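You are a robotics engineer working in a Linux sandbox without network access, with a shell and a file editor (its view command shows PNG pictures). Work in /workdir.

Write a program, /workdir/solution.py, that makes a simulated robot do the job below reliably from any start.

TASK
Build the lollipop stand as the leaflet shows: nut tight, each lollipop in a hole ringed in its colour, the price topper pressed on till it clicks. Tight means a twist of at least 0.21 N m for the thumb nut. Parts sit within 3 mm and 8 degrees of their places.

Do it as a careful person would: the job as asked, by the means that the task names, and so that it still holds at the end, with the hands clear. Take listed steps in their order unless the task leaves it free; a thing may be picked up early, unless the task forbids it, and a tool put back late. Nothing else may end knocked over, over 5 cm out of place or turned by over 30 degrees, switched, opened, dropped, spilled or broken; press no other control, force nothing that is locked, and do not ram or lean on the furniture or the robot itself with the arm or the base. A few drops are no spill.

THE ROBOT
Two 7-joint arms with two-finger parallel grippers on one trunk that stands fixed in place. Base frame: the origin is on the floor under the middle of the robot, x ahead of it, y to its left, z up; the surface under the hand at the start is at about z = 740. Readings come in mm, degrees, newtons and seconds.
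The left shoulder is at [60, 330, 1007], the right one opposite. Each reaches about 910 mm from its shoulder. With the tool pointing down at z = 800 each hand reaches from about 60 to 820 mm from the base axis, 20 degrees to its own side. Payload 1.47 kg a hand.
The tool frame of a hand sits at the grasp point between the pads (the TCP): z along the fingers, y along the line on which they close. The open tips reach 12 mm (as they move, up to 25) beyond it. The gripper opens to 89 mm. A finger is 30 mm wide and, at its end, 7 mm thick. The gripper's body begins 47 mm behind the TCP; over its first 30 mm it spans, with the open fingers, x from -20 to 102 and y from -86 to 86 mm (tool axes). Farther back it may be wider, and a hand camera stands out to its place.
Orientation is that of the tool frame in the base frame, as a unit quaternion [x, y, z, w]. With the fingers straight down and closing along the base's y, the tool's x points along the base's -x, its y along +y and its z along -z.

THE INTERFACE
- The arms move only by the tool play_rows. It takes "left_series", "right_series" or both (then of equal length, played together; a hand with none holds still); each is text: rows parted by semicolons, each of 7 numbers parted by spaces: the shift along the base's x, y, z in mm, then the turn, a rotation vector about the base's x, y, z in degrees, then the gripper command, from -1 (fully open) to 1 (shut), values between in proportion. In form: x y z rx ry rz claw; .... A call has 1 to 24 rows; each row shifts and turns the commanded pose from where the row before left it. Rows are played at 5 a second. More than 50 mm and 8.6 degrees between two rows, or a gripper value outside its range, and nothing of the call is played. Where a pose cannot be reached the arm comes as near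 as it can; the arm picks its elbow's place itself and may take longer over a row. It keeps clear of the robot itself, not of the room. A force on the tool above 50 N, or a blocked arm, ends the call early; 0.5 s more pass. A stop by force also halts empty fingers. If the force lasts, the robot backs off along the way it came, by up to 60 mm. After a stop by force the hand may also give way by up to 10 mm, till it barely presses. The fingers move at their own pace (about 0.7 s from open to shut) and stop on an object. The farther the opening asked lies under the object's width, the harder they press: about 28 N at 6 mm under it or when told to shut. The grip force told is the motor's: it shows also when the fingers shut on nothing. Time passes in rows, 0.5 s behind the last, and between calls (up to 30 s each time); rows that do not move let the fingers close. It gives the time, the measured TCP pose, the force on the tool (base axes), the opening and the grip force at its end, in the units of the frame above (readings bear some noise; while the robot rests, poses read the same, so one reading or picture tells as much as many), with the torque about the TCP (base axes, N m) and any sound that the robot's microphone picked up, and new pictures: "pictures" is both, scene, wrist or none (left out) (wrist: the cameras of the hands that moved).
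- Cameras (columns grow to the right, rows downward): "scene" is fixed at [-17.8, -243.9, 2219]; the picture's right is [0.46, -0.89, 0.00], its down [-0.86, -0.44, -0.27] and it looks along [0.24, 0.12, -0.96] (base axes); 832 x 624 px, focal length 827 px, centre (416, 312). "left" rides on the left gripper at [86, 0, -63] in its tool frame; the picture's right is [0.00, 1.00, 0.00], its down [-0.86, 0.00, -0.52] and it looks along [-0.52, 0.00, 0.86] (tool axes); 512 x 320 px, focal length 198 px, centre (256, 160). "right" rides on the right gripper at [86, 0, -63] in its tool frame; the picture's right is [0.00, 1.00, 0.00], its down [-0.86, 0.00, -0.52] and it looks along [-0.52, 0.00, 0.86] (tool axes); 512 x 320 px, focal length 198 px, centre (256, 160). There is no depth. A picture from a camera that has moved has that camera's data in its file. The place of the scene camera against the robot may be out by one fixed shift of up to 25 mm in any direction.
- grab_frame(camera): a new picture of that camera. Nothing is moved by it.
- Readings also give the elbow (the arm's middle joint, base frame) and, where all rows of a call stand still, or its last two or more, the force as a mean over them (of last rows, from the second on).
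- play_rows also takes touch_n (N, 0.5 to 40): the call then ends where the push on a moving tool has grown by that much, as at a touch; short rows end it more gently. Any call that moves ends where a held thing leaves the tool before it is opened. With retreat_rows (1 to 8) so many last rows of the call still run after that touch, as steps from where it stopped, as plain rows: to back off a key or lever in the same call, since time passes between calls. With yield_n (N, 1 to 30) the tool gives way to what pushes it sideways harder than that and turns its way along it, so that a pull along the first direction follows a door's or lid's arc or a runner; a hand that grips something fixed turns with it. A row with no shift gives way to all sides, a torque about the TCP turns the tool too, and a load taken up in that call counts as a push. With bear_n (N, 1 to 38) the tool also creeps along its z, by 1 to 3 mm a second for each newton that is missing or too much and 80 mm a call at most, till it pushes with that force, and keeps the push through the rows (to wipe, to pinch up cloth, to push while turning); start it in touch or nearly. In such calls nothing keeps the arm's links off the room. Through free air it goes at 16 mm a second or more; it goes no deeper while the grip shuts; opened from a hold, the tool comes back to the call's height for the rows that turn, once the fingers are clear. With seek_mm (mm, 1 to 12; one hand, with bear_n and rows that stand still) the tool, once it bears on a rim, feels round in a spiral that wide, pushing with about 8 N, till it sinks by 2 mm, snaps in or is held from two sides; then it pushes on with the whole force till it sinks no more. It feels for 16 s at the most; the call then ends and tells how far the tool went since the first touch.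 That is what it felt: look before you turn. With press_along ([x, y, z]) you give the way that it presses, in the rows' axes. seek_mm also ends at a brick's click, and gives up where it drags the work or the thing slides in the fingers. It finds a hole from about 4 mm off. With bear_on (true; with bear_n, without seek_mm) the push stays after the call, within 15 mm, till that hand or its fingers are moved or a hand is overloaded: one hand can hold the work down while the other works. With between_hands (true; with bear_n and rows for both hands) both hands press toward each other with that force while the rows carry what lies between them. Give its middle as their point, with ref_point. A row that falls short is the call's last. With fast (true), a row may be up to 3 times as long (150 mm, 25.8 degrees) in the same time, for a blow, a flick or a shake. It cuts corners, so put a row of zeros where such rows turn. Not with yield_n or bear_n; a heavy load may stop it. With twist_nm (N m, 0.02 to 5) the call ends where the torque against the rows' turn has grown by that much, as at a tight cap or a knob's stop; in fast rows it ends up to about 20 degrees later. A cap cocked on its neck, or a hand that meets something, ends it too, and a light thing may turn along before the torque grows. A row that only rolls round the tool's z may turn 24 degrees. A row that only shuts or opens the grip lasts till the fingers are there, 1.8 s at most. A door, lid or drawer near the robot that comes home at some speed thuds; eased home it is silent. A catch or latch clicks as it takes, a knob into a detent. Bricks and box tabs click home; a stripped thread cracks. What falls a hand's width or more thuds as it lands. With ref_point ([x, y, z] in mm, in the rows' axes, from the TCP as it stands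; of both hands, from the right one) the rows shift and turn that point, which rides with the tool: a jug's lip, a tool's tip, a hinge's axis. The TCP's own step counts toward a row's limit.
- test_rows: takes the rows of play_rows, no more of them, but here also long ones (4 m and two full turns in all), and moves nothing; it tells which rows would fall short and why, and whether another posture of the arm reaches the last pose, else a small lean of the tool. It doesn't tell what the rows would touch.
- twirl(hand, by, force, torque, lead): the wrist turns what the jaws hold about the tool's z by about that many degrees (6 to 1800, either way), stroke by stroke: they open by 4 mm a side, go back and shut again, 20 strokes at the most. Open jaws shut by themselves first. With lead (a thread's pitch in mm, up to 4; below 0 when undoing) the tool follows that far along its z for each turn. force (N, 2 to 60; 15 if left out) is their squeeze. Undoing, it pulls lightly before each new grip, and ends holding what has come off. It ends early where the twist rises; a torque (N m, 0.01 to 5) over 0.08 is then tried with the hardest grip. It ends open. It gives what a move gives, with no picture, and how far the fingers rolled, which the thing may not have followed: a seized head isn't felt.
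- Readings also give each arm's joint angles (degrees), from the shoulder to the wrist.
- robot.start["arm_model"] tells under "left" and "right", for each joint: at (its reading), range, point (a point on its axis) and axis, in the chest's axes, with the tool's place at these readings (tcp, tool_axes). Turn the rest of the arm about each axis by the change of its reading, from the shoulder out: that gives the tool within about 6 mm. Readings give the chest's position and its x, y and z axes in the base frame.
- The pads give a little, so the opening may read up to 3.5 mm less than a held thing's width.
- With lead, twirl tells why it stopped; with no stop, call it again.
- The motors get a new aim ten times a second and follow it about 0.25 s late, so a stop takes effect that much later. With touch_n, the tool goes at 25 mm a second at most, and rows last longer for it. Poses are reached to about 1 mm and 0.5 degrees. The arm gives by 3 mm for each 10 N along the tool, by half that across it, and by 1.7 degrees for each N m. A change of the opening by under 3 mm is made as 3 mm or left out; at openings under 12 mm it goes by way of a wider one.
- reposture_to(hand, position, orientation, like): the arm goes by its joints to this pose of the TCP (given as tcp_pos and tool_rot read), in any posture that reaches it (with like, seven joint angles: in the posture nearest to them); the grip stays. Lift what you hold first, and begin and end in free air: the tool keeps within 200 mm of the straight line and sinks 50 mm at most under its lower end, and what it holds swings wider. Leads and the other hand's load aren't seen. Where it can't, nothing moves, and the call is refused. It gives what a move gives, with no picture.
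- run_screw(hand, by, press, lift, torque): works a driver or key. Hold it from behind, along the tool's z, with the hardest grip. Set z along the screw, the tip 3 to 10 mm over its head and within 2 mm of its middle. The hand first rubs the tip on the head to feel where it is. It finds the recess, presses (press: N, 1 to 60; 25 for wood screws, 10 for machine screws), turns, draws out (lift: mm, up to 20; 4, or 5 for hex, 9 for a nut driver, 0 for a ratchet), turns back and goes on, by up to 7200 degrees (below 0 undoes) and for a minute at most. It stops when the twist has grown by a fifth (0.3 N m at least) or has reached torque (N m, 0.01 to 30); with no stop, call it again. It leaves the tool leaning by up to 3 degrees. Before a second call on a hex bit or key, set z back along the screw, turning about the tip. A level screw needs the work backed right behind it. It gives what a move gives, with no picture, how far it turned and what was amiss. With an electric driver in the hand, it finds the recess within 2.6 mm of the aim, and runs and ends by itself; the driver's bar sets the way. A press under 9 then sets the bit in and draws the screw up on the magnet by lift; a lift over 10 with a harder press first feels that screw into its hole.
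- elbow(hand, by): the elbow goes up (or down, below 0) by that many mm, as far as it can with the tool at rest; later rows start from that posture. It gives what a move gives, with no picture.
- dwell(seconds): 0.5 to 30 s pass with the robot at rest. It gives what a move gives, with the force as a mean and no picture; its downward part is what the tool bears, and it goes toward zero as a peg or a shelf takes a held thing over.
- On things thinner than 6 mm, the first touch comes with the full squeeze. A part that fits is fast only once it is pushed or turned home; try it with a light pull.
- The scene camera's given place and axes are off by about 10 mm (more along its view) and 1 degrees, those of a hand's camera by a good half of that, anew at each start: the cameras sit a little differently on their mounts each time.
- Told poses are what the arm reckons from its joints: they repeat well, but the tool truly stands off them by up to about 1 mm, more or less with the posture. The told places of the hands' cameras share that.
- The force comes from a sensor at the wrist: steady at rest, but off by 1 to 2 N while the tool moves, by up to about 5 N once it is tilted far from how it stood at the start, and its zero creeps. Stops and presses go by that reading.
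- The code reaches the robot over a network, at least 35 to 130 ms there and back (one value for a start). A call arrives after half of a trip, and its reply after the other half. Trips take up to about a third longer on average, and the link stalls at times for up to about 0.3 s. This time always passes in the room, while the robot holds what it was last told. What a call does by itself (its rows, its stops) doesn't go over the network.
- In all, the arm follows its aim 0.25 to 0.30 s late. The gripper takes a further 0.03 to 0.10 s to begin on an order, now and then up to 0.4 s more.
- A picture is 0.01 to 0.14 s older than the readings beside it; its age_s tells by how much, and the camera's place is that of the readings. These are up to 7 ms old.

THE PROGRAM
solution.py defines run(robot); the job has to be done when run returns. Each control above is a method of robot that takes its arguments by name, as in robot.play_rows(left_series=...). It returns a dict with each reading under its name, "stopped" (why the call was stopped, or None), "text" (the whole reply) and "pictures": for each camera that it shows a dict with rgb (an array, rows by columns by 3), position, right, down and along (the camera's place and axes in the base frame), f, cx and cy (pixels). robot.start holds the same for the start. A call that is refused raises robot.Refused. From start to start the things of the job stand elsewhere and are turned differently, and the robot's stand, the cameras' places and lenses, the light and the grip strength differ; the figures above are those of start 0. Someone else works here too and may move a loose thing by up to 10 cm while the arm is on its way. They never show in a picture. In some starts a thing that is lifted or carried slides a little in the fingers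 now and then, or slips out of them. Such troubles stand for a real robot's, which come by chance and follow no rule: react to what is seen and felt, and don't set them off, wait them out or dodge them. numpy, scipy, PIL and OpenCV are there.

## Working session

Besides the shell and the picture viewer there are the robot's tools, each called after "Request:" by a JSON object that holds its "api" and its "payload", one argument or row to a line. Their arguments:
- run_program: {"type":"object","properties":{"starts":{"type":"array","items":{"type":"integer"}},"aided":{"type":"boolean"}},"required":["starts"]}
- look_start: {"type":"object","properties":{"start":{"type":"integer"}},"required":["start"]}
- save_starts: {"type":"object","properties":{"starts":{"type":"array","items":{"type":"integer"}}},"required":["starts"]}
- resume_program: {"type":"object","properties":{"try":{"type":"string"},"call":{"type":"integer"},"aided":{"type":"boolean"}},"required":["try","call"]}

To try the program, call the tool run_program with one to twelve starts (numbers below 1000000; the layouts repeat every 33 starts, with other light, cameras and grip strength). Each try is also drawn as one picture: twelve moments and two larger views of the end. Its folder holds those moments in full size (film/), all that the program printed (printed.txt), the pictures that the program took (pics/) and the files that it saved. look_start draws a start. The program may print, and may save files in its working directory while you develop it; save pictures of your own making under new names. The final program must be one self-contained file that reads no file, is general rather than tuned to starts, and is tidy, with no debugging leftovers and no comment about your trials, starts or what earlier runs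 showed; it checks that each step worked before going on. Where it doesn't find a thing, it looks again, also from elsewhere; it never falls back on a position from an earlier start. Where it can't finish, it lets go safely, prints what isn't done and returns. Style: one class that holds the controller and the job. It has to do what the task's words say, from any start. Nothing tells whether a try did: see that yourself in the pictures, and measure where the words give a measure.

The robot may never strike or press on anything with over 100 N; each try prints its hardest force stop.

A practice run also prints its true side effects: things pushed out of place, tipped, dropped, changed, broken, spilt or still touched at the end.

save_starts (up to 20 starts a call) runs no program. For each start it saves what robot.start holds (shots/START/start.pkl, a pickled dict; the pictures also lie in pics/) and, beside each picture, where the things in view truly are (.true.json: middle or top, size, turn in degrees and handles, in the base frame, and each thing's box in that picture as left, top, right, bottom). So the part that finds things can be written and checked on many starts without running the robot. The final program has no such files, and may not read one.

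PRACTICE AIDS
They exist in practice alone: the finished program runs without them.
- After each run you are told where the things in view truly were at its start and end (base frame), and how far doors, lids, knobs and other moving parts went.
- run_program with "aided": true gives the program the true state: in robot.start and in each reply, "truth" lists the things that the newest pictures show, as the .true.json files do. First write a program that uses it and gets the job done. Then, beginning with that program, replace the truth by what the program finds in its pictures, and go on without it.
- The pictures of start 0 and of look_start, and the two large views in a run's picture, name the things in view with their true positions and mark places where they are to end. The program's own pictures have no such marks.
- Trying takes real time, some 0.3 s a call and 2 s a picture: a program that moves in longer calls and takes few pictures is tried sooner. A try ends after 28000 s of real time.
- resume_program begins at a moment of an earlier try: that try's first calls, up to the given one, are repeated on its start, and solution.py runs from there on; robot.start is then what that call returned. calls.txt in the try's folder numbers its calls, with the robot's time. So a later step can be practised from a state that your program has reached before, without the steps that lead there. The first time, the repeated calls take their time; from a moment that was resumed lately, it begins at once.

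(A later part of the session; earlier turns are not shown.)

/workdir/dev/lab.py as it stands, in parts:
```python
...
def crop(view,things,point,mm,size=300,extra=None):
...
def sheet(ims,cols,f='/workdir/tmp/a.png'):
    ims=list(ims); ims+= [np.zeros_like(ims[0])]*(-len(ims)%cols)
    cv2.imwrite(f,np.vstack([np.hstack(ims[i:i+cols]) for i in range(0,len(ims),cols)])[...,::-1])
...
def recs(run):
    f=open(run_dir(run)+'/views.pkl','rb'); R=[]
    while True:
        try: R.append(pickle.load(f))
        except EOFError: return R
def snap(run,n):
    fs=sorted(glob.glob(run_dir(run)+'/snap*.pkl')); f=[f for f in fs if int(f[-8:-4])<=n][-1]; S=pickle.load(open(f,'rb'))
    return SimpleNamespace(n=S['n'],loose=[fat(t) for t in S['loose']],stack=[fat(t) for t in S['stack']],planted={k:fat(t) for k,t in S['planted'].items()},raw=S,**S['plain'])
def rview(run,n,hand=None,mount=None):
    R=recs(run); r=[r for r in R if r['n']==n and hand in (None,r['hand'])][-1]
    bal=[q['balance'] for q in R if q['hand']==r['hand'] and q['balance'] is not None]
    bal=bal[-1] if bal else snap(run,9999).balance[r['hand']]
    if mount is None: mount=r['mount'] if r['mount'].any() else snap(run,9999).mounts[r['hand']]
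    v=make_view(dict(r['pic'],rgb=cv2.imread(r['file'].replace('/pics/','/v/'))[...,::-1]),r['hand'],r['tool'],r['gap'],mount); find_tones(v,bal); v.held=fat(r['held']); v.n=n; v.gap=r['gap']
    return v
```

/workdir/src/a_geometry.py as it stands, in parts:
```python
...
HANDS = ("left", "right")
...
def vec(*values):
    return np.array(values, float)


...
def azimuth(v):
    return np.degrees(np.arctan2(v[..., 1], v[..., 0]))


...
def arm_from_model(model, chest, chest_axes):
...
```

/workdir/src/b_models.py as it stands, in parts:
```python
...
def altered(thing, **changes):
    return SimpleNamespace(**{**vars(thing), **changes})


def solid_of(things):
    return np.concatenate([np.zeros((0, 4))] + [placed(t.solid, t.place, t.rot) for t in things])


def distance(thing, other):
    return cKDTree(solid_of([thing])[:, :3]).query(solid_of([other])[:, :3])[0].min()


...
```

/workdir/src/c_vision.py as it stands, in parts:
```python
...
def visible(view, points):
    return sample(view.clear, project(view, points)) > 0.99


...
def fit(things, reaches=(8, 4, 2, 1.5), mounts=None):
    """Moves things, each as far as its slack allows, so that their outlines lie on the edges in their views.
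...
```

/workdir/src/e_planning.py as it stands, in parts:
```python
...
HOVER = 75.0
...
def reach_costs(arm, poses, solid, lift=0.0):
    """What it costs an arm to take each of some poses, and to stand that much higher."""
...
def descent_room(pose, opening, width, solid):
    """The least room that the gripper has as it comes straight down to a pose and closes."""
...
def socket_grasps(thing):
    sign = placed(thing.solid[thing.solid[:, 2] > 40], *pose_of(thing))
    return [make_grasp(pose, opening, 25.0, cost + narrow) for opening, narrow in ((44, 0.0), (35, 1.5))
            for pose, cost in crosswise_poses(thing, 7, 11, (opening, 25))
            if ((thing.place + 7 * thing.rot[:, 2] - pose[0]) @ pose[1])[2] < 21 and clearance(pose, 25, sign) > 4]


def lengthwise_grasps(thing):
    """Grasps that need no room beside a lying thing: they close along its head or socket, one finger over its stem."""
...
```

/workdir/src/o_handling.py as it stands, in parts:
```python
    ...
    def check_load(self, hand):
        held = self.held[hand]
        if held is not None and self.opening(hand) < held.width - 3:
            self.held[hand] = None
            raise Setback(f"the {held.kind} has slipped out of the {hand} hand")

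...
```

View /workdir/tmp/a.png

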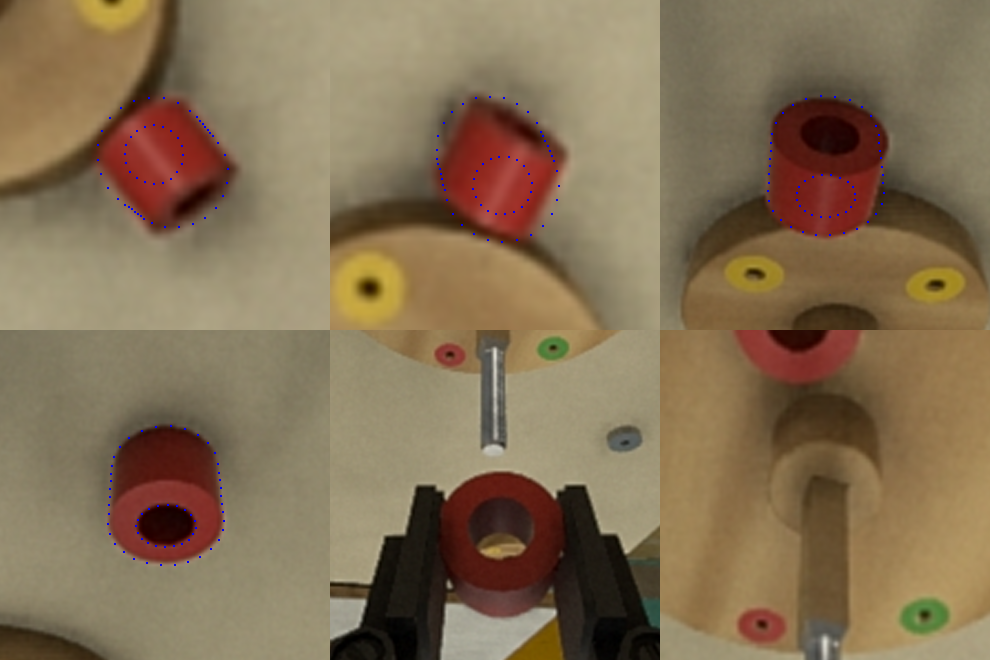

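```bash
cd /workdir; for d in runs/0[12]*; do [ -f $d/log.txt ] && echo "$(basename $d) $(tail -1 $d/printed.txt 2>/dev/null | cut -c1-70) :: $(grep 'SETBACK' $d/log.txt | grep slipped | sed 's/!! SETBACK the //; s/ has slipped out of the//; s/ hand//' | tr '\n' ';')"; done | tail -40
```

```text
016_start34 calls 470 t 1161.7 cpu 70 stack 7 planted 0 tight True clicked False :: 
016_start42 calls 272 t 689.0 cpu 40 stack 7 planted 1 tight True clicked False :: 
017_start34 calls 271 t 581.1 cpu 3 stack 4 planted 0 tight False clicked False :: 
018_start34 calls 492 t 1169.1 cpu 59 stack 8 planted 12 tight True clicked False :: 
018_start36 calls 186 t 536.1 cpu 52 stack 7 planted 0 tight True clicked False :: 
018_start38 calls 124 t 353.2 cpu 78 stack 3 planted 0 tight False clicked False :: 
018_start42 calls 445 t 1063.0 cpu 52 stack 8 planted 12 tight True clicked False :: 
019_start34 calls 155 t 498.4 cpu 3 stack 7 planted 0 tight True clicked False :: 
020_start34 calls 168 t 546.6 cpu 4 stack 8 planted 0 tight True clicked False :: 
021_start34 calls 155 t 477.2 cpu 3 stack 7 planted 0 tight True clicked False :: 
022_start38 calls 619 t 1131.0 cpu 56 stack 8 planted 12 tight True clicked True :: 
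022_start44 calls 414 t 893.1 cpu 79 stack 7 planted 3 tight True clicked False :: 
022_start45 calls 41 t 91.7 cpu 17 stack 2 planted 0 tight False clicked False :: 
023_start45 calls 734 t 1361.0 cpu 89 stack 8 planted 12 tight True clicked True :: green left;yellow left;
023_start46 calls 1080 t 1875.0 cpu 114 stack 8 planted 12 tight True clicked True :: 
023_start47 calls 568 t 1250.1 cpu 125 stack 7 planted 7 tight True clicked False :: 
023_start48 calls 649 t 1196.4 cpu 65 stack 8 planted 12 tight True clicked True :: 
024_start33 calls 708 t 1349.5 cpu 88 stack 8 planted 12 tight True :: green left;
024_start37 calls 652 t 1260.5 cpu 69 stack 8 planted 12 tight True :: 
024_start41 calls 741 t 1457.7 cpu 87 stack 8 planted 12 tight True :: 
024_start43 calls 657 t 1283.5 cpu 72 stack 8 planted 12 tight True :: 
025_start40 calls 446 t 990.4 cpu 118 stack 7 planted 3 tight True :: 
025_start47 calls 652 t 1267.5 cpu 73 stack 8 planted 12 tight True :: 
025_start49 calls 691 t 1308.3 cpu 87 stack 8 planted 12 tight True :: 
025_start50 calls 680 t 1350.6 cpu 80 stack 8 planted 12 tight True :: 
025_start51 calls 509 t 1164.9 cpu 127 stack 7 planted 6 tight True :: 
025_start52 calls 374 t 774.4 cpu 92 stack 4 planted 0 tight False :: spacer left;small tier left;small tier left;
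025_start53 calls 472 t 1166.2 cpu 134 stack 7 planted 1 tight True :: small tier left;red right;
025_start54 calls 674 t 1239.9 cpu 85 stack 8 planted 12 tight True :: 
```

```bash
cd /workdir; ./lg 025_start53 225 420 '^#|=>|SETBACK' | grep -v -E 'check_stand|sight_stand' | cut -c1-170 | head -90
```

```text
 => hand_over ['red[ 0. 0. 15.] az0 el90 s0.81'] cpu1.1
## aim_stick left [ 405.8 -128.4 794. ] [[-0. -1. 0.]
 => aim_stick hole [ 405.8 -128.4 794. ] tip [-2.3 1.1 99.2] head [ 0.5 0.1 16.8] cpu0.1
# plant red @237
## pick red[ 250.9 -460.8 758.8] az-84 el-7 s0.83 grasp(right [ 255.6 -505.5 769.1] lean[11.9 1.3 0. ] yaw96 o26 w4.0 c0.8) @237
!! SETBACK the red is not where it was
# free_hands @242
# survey @247
 => survey missing [] planted 1 
# plant red @253
## pick red[ 696.9 -472.1 752.5] az77 el-7 s0.67 grasp(right [ 708.7 -420.9 766.5] lean[0. 0. 0.] yaw-103 o16 w4.0 c6.1) @253
 => pick ['red[-52.4 0. 12.3] az0 el8 s0.60'] cpu0.1
## hand_over right 0 pose([ 0. 0. -15.] lean[0. 0. 0.] yaw-0) @262
!! SETBACK the red has slipped out of the right hand
# free_hands @265
# survey @270
 => survey missing [] planted 1 
# plant red @276
## pick red[476.6 189.7 752.5] az-85 el-7 s0.77 grasp(right [480.7 147.2 766.5] lean[0. 0. 0.] yaw-85 o26 w4.0 c0.3) @276
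 => pick ['red[41.9 0. 14.7] az-180 el7 s0.78'] cpu0.2
## hand_over right 0 pose([ 0. 0. -15.] lean[0. 0. 0.] yaw-0) @285
 => hand_over ['red[ 0. 0. 15.] az0 el90 s0.78'] cpu0.5
## aim_stick left [ 406. -128.3 794. ] [[-0. -1. 0.]
 => aim_stick hole [ 406. -128.3 794. ] tip [11.7 -0.9 98.3] head [ 0.2 0.2 16.6] cpu0.1
## aim_stick left [ 405.9 -128.1 794. ] [[-0. -1. 0.]
!! SETBACK the red lollipop sits askew in the fingers
# free_hands @309
## lay_down left @311
 => lay_down [] cpu1.9
# survey @321
 => survey missing [] planted 1 
# plant red @327
## pick red[629.2 155.8 752.5] az-119 el-7 s0.77 grasp(left [608.5 118.5 766.5] lean[0. 0. 0.] yaw-119 o26 w4.0 c0.3) @327
 => pick ['red[42.2 -0. 15.4] az-180 el7 s0.75'] cpu0.1
## hand_over left 0 pose([ 0. 0. -15.] lean[0. 0. 0.] yaw-0) @336
 => hand_over ['red[ 0. 0. 15.] az0 el90 s0.75'] cpu0.5
## aim_stick right [488.1 -50.8 794. ] [[ 1. -0. 0.]
 => aim_stick hole [488.1 -50.8 794. ] tip [ 0.2 -0. 99.1] head [ 0.8 0. 16.6] cpu0.1
!! SETBACK the red lollipop does not stand in its hole
# free_hands @357
# survey @362
 => survey missing ['red'] planted 1 
# plant red @380
## pick red[ 259.1 -456.8 766.9] az-83 el-7 s0.78 grasp(right [ 268.1 -512. 775.5] lean[10.9 9.4 0. ] yaw97 o16 w4.0 c5.8) @380
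!! SETBACK the red is not where it was
# free_hands @385
# survey @389
 => survey missing ['red'] planted 1 
# plant red @407
## pick red[ 260.5 -456.3 768.1] az-83 el-7 s0.60 grasp(right [ 268.3 -501.6 778. ] lean[10.9 9.4 0. ] yaw97 o16 w4.0 c4.7) @407
!! SETBACK the red is not where it was
# free_hands @414
# survey @418
```

```bash
cd /workdir; ./lg 025_start53 150 240 'plant |aim_stick|SETBACK|pick ' | cut -c1-150 | tail -14; cat tmp/cp.py; cat > tmp/v2.py <<'E'
exec(open('/workdir/dev/lab.py').read())
run='025_start53'
S=snap(run,247)
print({k:t.place for k,t in S.planted.items()})
R=[r for r in recs(run) if 248<=r['n']<=253]
V=[rview(run,r['n'],r['hand']) for r in R]
ims=[]
for k,t in S.planted.items():
    h=fit([altered(t,views=V,slack=vec(30,30,1,.02,.02,.02))],(12,8,4,2))
    print(k,h.place-t.place,h.support,h.sighted)
    W=[v for v in V if visible(v,t.place[None])[0]]
    for v in W[:6]: ims.append(crop(v,[t],t.place,45,250))
    ims+=[np.zeros((250,250,3),np.uint8)]*(-len(ims)%6)
sheet(ims,6)
E
python tmp/v2.py
```

```text
 => pick ['nut[ 0.2 0. 25.8] yaw-90.2 s0.74'] cpu0.2
# plant red @170
## pick red[ 370.9 -173.7 752.5] az-55 el-7 s0.65 grasp(left [ 395.6 -208.4 766.5] lean[0. 0. 0.] yaw125 o26 w4.0 c0.3) @170
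 => pick ['red[-42.4 0. 13.4] az0 el7 s0.69'] cpu0.3
## aim_stick right [410.2 31.1 794. ] [[ 0. 1. 0.]
 => aim_stick hole [410.2 31.1 794. ] tip [ -4.3 0.1 100.3] head [-0.2 0. 17.9] cpu0.1
# plant red @202
## pick red[ 316.3 -486.1 752.5] az-103 el-7 s0.73 grasp(right [ 307.1 -527.8 766.5] lean[0. 0. 0.] yaw77 o26 w4.0 c0.7) @202
 => pick ['red[-43.9 0. 14.8] az-0 el7 s0.81'] cpu0.4
## aim_stick left [ 405.8 -128.4 794. ] [[-0. -1. 0.]
 => aim_stick hole [ 405.8 -128.4 794. ] tip [-2.3 1.1 99.2] head [ 0.5 0.1 16.8] cpu0.1
# plant red @237
## pick red[ 250.9 -460.8 758.8] az-84 el-7 s0.83 grasp(right [ 255.6 -505.5 769.1] lean[11.9 1.3 0. ] yaw96 o26 w4.0 c0.8) @237
exec(open('/workdir/dev/lab.py').read())
for run,a,b in (('023_start47',424,447),('023_start45',523,544),('023_start46',765,850),('023_start45',472,488),('023_start46',899,915)):
    R=[r for r in recs(run) if a<r['n']<=b and r['gap']>80 and r['held'] is None]
    ns=[r['n'] for r in R]; R=[r for r in R if ns.count(r['n'])>=2][:12]
    V=[rview(run,r['n'],r['hand']) for r in R]; S=snap(run,b+1); o=[]
    for k,p in enumerate(S.stack):
        for n,(c,at) in enumerate(RINGS.get(p.kind,())):
            t=make_thing(c,p.place+p.rot@at+70*UP,DOWN); h=fit([altered(t,views=V,slack=vec(30,30,1,.02,.02,.02))],(12,8,4,2))
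            o.append('%s%s %.2f/%.0f'%(c[0],'+' if (k,n) in S.planted else '-',h.support,norm(h.place-t.place)))
    print(run,len(V),*o,sep=' | ')
{(2, 0): array([402.08,  30.79, 864.01]), (2, 4): array([ 414.26, -128.75,  864.01])}
(2, 0) [ 9.06 -5.96 -0.49] 0.759493670886076 158
(2, 4) [-12.62   6.83  -0.99] 0.7307692307692307 130
```

View /workdir/tmp/a.png

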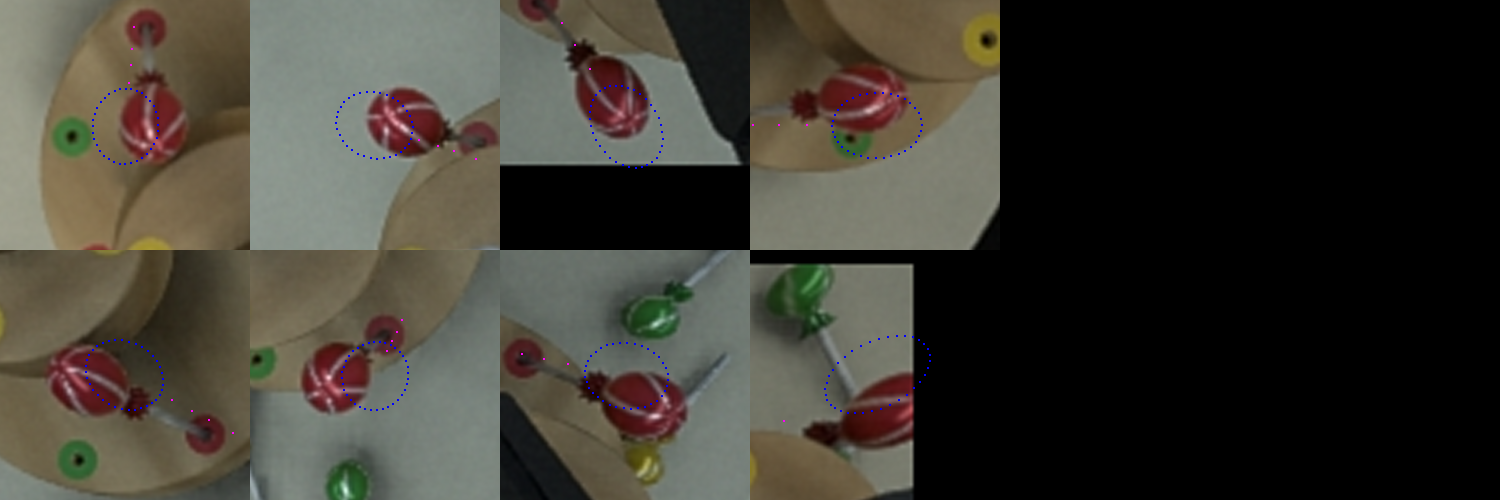

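```bash
cd /workdir; for d in 023_start45 024_start33 025_start52 025_start53; do echo "== $d"; grep -B4 'SETBACK.*slipped' runs/$d/log.txt | sed -E 's/ J\[[^]]*\] e[0-9]+//g; s/ M\[[^]]*\]//g; s/ F\[[^]]*\]//g; s/ +/ /g' | cut -c1-150; done; for k in spacer collar nut 'small tier' 'large tier'; do echo "$k pick: $(grep -h "=> pick \['$k" runs/02[2-5]*/log.txt | grep -o 's0\.[0-9]*\|s1\.00' | sort | tr '\n' ' ')"; echo "$k survey: $(grep -h "^      $k" runs/02[2-5]*/log.txt | grep -o ' s0\.[0-9]*\| s1\.00' | sort | tr -d '\n')"; done
```

```text
== 023_start45
 49 105.5 r7 touch_n=5 l [591.0,-25.8,766.0] g26.2 
 50 106.9 r2 [pic] l [590.9,-25.6,765.9] g3.5 
 51 108.1 r2 l [591.3,-25.5,778.4] g3.5 
 52 109.3 r3 l [590.3,-25.4,841.2] g0.0 stopped in row 3 (left hand): the held thing left the tool; the commanded pose is now the measured one
!! SETBACK the green has slipped out of the left hand
--
 529 1012.3 r7 touch_n=5 l [317.2,-104.6,765.9] g25.9 
 530 1013.8 r2 [pic] l [317.3,-104.5,766.0] g3.8 
 531 1014.8 r2 l [317.2,-104.4,778.1] g3.8 
 532 1016.0 r3 l [317.5,-104.8,841.5] g0.0 stopped in row 3 (left hand): the held thing left the tool; the commanded pose is now the measured one
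!! SETBACK the yellow has slipped out of the left hand
== 024_start33
 388 798.9 r7 touch_n=5 l [623.8,-4.6,767.8] g26.0 
 389 800.3 r2 [pic] l [623.8,-4.6,767.8] g4.1 
 390 801.3 r2 l [623.4,-4.0,780.4] g4.1 
 391 802.6 r3 l [623.1,-5.4,843.2] g0.0 stopped in row 3 (left hand): the held thing left the tool; the commanded pose is now the measured one
!! SETBACK the green has slipped out of the left hand
== 025_start52
 88 166.0 r7 touch_n=5 l [431.6,553.7,769.2] g50.4 
 89 167.2 r2 [pic] l [431.0,553.7,769.2] g29.5 
 90 168.2 r2 l [431.1,553.6,781.1] g29.5 
 91 169.4 r3 l [430.8,553.3,843.9] g25.9 
!! SETBACK the spacer has slipped out of the left hand
--
 205 426.9 r7 touch_n=5 l [563.7,459.9,785.1] g49.9 
 206 428.4 r2 [pic] l [564.0,460.0,785.6] g31.9 
 207 429.4 r2 l [563.9,459.9,797.5] g31.6 
 208 430.6 r3 l [564.0,460.1,860.2] g22.1 stopped in row 3 (left hand): the held thing left the tool; the commanded pose is now the measured one
!! SETBACK the small tier has slipped out of the left hand
--
 297 613.6 r7 touch_n=5 l [564.2,460.7,784.2] g49.9 
 298 615.0 r2 [pic] l [564.1,460.7,784.2] g31.9 
 299 616.0 r2 l [563.6,460.7,796.0] g31.9 
 300 617.2 r3 l [564.3,460.5,859.9] g23.2 
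!! SETBACK the small tier has slipped out of the left hand
== 025_start53
 83 170.8 r7 touch_n=5 l [416.8,530.5,783.2] g50.4 
 84 172.1 r2 [pic] l [417.1,530.7,783.6] g31.7 
 85 173.2 r2 l [416.9,531.5,795.5] g31.7 
 86 174.5 r3 l [417.2,530.7,858.8] g22.3 stopped in row 3 (left hand): the held thing left the tool; the commanded pose is now the measured one
!! SETBACK the small tier has slipped out of the left hand
--
 262 664.0 r3 r [707.8,-420.6,839.7] g4.0 
 => pick ['red[-52.4 0. 12.3] az0 el8 s0.60'] cpu0.1
## hand_over right 0 pose([ 0. 0. -15.] lean[0. 0. 0.] yaw-0) @262
 265 669.9 r22 r [458.6,201.6,833.4] g0.0 stopped in row 22 (right hand): the held thing left the tool; the commanded pose is now the measured one
!! SETBACK the red has slipped out of the right hand
spacer pick: s0.45 s0.59 s0.62 s0.67 s0.67 s0.72 s0.72 s0.74 s0.76 s0.78 s0.79 s0.83 s0.84 s0.86 s0.88 s0.90 s0.93 s0.97 s0.97 s0.97 s0.97 s0.98 s0.98 s0.98 s0.98 s1.00 s1.00 s1.00 s1.00 s1.00 s1.00 s1.00 s1.00 s1.00 s1.00 s1.00 s1.00 
spacer survey:  s0.45 s0.72 s0.73 s0.82 s0.82 s0.84 s0.87 s0.87 s0.87 s0.87 s0.88 s0.88 s0.88 s0.88 s0.90 s0.91 s0.92 s0.93 s0.93 s0.93 s0.94 s0.95 s0.95 s0.96 s0.96 s0.97 s0.97 s0.97 s0.97 s0.97 s0.98 s0.98 s0.99 s0.99 s0.99 s0.99 s0.99 s0.99 s1.00 s1.00 s1.00
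collar pick: s0.90 s0.92 s0.94 s0.94 s0.94 s0.94 s0.96 s0.96 s0.98 s0.98 s1.00 s1.00 s1.00 s1.00 s1.00 s1.00 s1.00 
collar survey:  s0.60 s0.67 s0.69 s0.78 s0.81 s0.81 s0.82 s0.82 s0.83 s0.86 s0.87 s0.87 s0.88 s0.89 s0.89 s0.91 s0.92 s0.92 s0.92 s0.93 s0.93 s0.93 s0.93 s0.94 s0.94 s0.94 s0.95 s0.95 s0.95 s0.95 s0.95 s0.95
nut pick: s0.65 s0.68 s0.68 s0.68 s0.68 s0.68 s0.71 s0.71 s0.71 s0.71 s0.74 s0.74 s0.74 s0.74 s0.74 s0.74 s0.74 s0.76 s0.76 
nut survey:  s0.58 s0.59 s0.67 s0.67 s0.71 s0.72 s0.72 s0.72 s0.73 s0.74 s0.74 s0.74 s0.74 s0.74 s0.74 s0.74 s0.74 s0.75 s0.75 s0.75 s0.81 s0.81 s0.83 s0.83 s0.85 s0.86 s0.86 s0.87 s0.89 s0.89 s0.90 s0.92
small tier pick: s0.66 s0.69 s0.71 s0.72 s0.72 s0.74 s0.74 s0.75 s0.76 s0.77 s0.77 s0.78 s0.78 s0.79 s0.79 s0.79 s0.79 s0.81 s0.81 s0.82 s0.83 s0.83 s0.85 s0.86 
small tier survey:  s0.82 s0.85 s0.85 s0.85 s0.86 s0.86 s0.86 s0.86 s0.87 s0.87 s0.87 s0.87 s0.87 s0.87 s0.87 s0.87 s0.87 s0.88 s0.88 s0.88 s0.89 s0.89 s0.89 s0.89 s0.89 s0.90 s0.90 s0.90 s0.90 s0.90 s0.92
large tier pick: s0.76 s0.87 s0.88 s0.88 s0.89 s0.89 s0.89 s0.90 s0.90 s0.91 s0.91 s0.91 s0.91 s0.91 s0.92 s0.93 s0.95 s0.97 
large tier survey:  s0.89 s0.91 s0.91 s0.92 s0.92 s0.92 s0.92 s0.92 s0.92 s0.92 s0.93 s0.93 s0.93 s0.93 s0.93 s0.93 s0.93 s0.94 s0.94 s0.94 s0.94
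```

```bash
cd /workdir; cat tmp/ed.py; ./lg 025_start49 540 640 '^#|=>|SETBACK|topper' | grep -v -E 'check_stand|sight_stand' | cut -c1-170 | head -40; echo; ./lg 025_start50 630 680 '^#|=>|SETBACK|yellow' | grep -v -E 'check_stand|sight_stand' | cut -c1-170 | head -20; echo; ./lg 025_start51 38 47; ./lg 025_start54 100 108;  ./lg 025_start40 224 232
```

```text
def sub(f,old,new,count=1):
    p='/workdir/'+(f if '/' in f else 'src/'+f+'.py'); s=open(p).read()
    assert old in s, (f,old[:70])
    assert count!=1 or s.count(old)==1, ('many',f,old[:70])
    open(p,'w').write(s.replace(old,new))
def method(f,name,new):
    """replaces a def (function or method) by new text; '' deletes"""
    import re
    p='/workdir/src/'+f+'.py'; L=open(p).read().split('\n')
    i=[k for k,l in enumerate(L) if re.match(r'\s{0,4}def %s\('%name,l)]; assert len(i)==1,(name,i); i=i[0]
    ind=len(L[i])-len(L[i].lstrip()); j=i+1
    while j<len(L) and (not L[j].strip() or len(L[j])-len(L[j].lstrip())>ind): j+=1
    k=j
    while not L[k-1].strip(): k-=1
    L[i:(k if new else j)]=new.strip('\n').split('\n') if new else []
    open(p,'w').write('\n'.join(L).rstrip('\n')+'\n')
 => pick ['yellow[57.7 -0. 39.3] az180 el-22 s0.83'] cpu0.1
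## hand_over right 0 pose([ 0. 0. -15.] lean[0. 0. 0.] yaw-0) @540
 => hand_over ['yellow[ 0. 0. 15.] az0 el90 s0.83'] cpu0.7
## aim_stick left [548.4 51.2 858. ] [[ 0.7 -0.7 0. ]
 => aim_stick hole [548.4 51.2 858. ] tip [ 0.6 -0.6 98.6] head [-0.3 -0.3 16.1] cpu0.1
# crown @563
## relocate topper[ 593.2 -448.4 751.6] az62 el-5 s0.75 (left,right) @563
!! SETBACK no hand can take the topper
# free_hands @563
# survey @567
 => survey missing [] planted 12 
 topper[ 593.6 -448.7 752.3] az62 el-6 s0.73 st1.00 cpu3.3
# crown @573
## relocate topper[ 593.6 -448.7 752.3] az62 el-6 s0.73 (left,right) @573
!! SETBACK no hand can take the topper
# free_hands @573
# survey @580
 => survey missing [] planted 12 
 topper[ 593.7 -448.6 751.6] az62 el-6 s0.74 st1.00 cpu2.9
# crown @586
## relocate topper[ 593.7 -448.6 751.6] az62 el-6 s0.74 (left,right) @586
!! SETBACK no hand can take the topper
# free_hands @586
# survey @593
 => survey missing [] planted 12 
 topper[ 593.8 -448.7 751.8] az62 el-5 s0.73 st1.00 cpu3.3
# crown @599
## relocate topper[ 593.8 -448.7 751.8] az62 el-5 s0.73 (left,right) @599
### pick topper[ 593.8 -448.7 751.8] az62 el-5 s0.73 grasp(right [ 614.6 -449.2 775.6] lean[ 6.7 23.6 0. ] yaw151 o26 w14.0 c15.3) @599
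 => pick ['topper[-5.7 6.9 30.2] az-90 el1 s0.72'] cpu0.1
### lay_down right (left,right) @609
 => lay_down [] cpu0.1
 => relocate [] cpu0.6
## pick topper[ 378.1 -206.9 752.5] az89 el-7 s0.72 grasp(left [ 378.2 -200. 766.2] lean[0. 0. 0.] yaw89 o44 w25.0 c0.4) @615
!! SETBACK the topper is not where it was
# free_hands @619
# survey @624
 => survey missing [] planted 12 
 topper[ 389.7 -208.5 751.9] az96 el-6 s0.71 st1.00 cpu3.4
# crown @630

# free_hands @639
# survey @643
 => survey missing [] planted 11 
 yellow[ 940.8 -692.8 752.5] az9 el-18 s0.47 st0.21 cpu3.2
# plant yellow @649
## relocate yellow[ 940.8 -692.8 752.5] az9 el-18 s0.47 (left,right) @649
!! SETBACK no hand can take the yellow
# free_hands @649
# survey @655
 => survey missing [] planted 12 
# free_hands @661
# survey @668
 => survey missing [] planted 12 
# free_hands @674

 38 114.6 r1 l [549.2,221.6,785.3] g50.4 F[0.5,0.2,-0.1] 
 39 117.0 r9 [pic] l [549.4,221.0,961.6] g50.4 F[1.1,0.6,-0.1] 
## check_stand left @39
 => check_stand foot[546.2 236.1 740. ] yaw65.5 s0.94 cpu0.0
# thread large tier 38 (30,34) @39
## sight_stand left @39
 => sight_stand foot[546.2 236.1 740. ] yaw65.5 s0.94 foot[546.2 236.1 740. ] yaw65.5 s0.94 [ 0.7 1.8 0.6 0.3 -0.3 0.4] cpu0.0
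## pick large tier[540.2 435.6 740. ] yaw90.0 s0.94 grasp(left [536.4 425.1 788.6] lean[ 28.2 -10.3 0. ] yaw70 o50 w32.0 c0.1) @39
 43 123.2 r9 [pic] l [534.5,425.1,863.7] g50.4 F[0.7,0.4,-0.3] 
 44 124.0 r1 l [535.9,426.0,820.9] g50.4 F[1.1,0.2,-0.3] 
 45 126.0 r7 touch_n=5 l [535.8,424.3,788.6] g50.4 F[0.8,0.4,0.3] 
 46 127.2 r2 [pic] l [535.8,424.4,788.6] g22.4 F[0.4,0.3,0.3] 
!! SETBACK the fingers did not close on the large tier
# free_hands @46
 47 128.2 r1 l [535.8,424.4,788.6] g37.2 F[0.7,0.3,0.2] 
 100 171.8 r1 l [419.0,106.8,885.3] g50.4 F[0.1,0.7,0.3] 
 101 173.4 r5 [pic] l [418.4,106.9,960.6] g50.4 F[0.3,0.3,0.0] 
## check_stand left @101
 => check_stand small tier[418.5 106.8 842. ] yaw124.7 s0.77 cpu0.0
# thread collar 140 (0,-10,10) @101
## sight_stand left @101
 => sight_stand foot[418.5 106.8 740. ] yaw35.0 s0.95 small tier[418.5 106.8 842. ] yaw124.7 s0.77 [-7.2 -1.4 3.9 -1.3 -0.2 0.1] cpu0.0
## pick collar[619.1 253.5 740. ] yaw-0.0 s0.95 grasp(left [619.1 253.5 766.3] lean[0. 0. 0.] yaw80 o50 w32.0 c0.0) @101
 104 177.7 r14 [pic] l [619.2,251.9,840.8] g50.4 F[0.3,0.6,0.4] 
 105 178.6 r1 l [618.4,252.0,797.2] g50.4 F[0.5,0.4,0.2] 
 106 180.6 r7 touch_n=5 l [620.1,252.3,765.5] g50.4 F[0.2,0.5,0.1] 
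 107 181.8 r2 [pic] l [619.9,252.4,765.3] g22.4 F[0.1,0.6,0.1] 
!! SETBACK the fingers did not close on the collar
# free_hands @107
 108 182.8 r1 l [619.9,252.4,765.3] g37.2 F[0.2,0.5,0.1] 
 224 525.0 r11 touch_n=3 r [556.6,-39.5,882.7] g24.8 F[0.0,0.0,0.4] T
 225 526.0 r1 r [556.5,-39.5,882.7] g38.0 F[0.2,0.1,-0.3] 
 226 527.3 r4 [pic] r [555.8,-39.4,927.8] g38.0 F[0.1,0.1,-0.5] 
# plant red @226
## relocate red[ 545.3 -212.8 752.5] az-109 el-7 s0.79 (left,right) @226
### pick red[ 545.3 -212.8 752.5] az-109 el-7 s0.79 grasp(right [ 545.3 -212.8 767.5] lean[0. 0. 0.] yaw-94 o38 w25.0 c4.3) @226
 229 535.3 r16 [pic] r [545.4,-212.0,841.8] g38.0 F[0.2,0.3,-0.1] 
 230 536.3 r1 r [545.4,-211.5,799.0] g38.0 F[0.2,-0.2,0.2] 
 231 538.5 r7 touch_n=5 r [546.0,-211.6,770.7] g38.0 F[0.0,0.2,0.0] T
!! SETBACK the fingers met something on their way to the red
# free_hands @231
 232 539.5 r1 l [308.2,559.4,1041.4] g40.8 F[-0.2,-0.3,0.2] 
```

```bash
cd /workdir; ./lg 025_start51 47 60 'large tier' | head -3; ./lg 025_start54 108 120 'collar' | head -2; cat > tmp/v3.py <<'E'
exec(open('/workdir/dev/lab.py').read())
run='025_start49'
S=snap(run,573); t=[t for t in S.loose if t.kind=='topper'][0]
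for o in S.loose: print(o.kind,o.place,azimuth(o.rot[:,0]),distance(o,t))
print(t.rot)
R=[r for r in recs(run) if 568<=r['n']<=573 or 599<r['n']<=606]
V=[rview(run,r['n'],r['hand']) for r in R]
W=[v for v in V if visible(v,t.place[None])[0]]
sheet([crop(v,S.loose,t.place+35*t.rot[:,2],90,400) for v in W[-4:]],4)
solid=solid_of([o for o in S.loose if o is not t]+S.stack)
st=S.raw['start']; arms={h:arm_from_model(st['arm_model'][h],np.array(st['chest position']),np.array(st['chest axes'])) for h in HANDS}
for name,G in (('socket',socket_grasps(t)),('length',lengthwise_grasps(t))):
    print(name,len(G))
    if G:
        c=reach_costs(arms['right'],[g.pose for g in G],solid,HOVER); r=np.array([descent_room(g.pose,g.opening,g.width,solid) for g in G])
        print(np.sort(r[np.isfinite(c)])[::-1][:10], np.isfinite(c).sum())
E
python tmp/v3.py
```

```text
 large tier[601.3 403.6 740. ] yaw88.2 s0.91 st1.00
# thread large tier 38 (30,34) @58
## pick large tier[601.3 403.6 740. ] yaw88.2 s0.91 grasp(left [605.1 414. 788.6] lean[-28.2 10.3 0. ] yaw-110 o50 w32.0 c0.1) @58
 collar[589.3 305.8 740. ] yaw0.0 s0.95 st1.00
# thread collar 140 (0,-10,10) @118
block [ 423.47 -436.59  740.  ] 8.487075498700335 3.147425006311516
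leaflet [712.56  27.73 740.  ] 5.871423020133968 206.76801065991836
peg block [ 494.32 -240.1   740.  ] 74.10132260045518 131.80327625087432
topper [ 593.61 -448.72  752.32] 151.57571557326943 0.0
[[-0.88  0.11  0.47]
 [ 0.47  0.05  0.88]
 [ 0.07  0.99 -0.1 ]]
socket 60
[0. 0. 0. 0. 0. 0. 0. 0. 0. 0.] 58
length 30
[1.23 0.   0.   0.   0.   0.   0.   0.   0.   0.  ] 18
```

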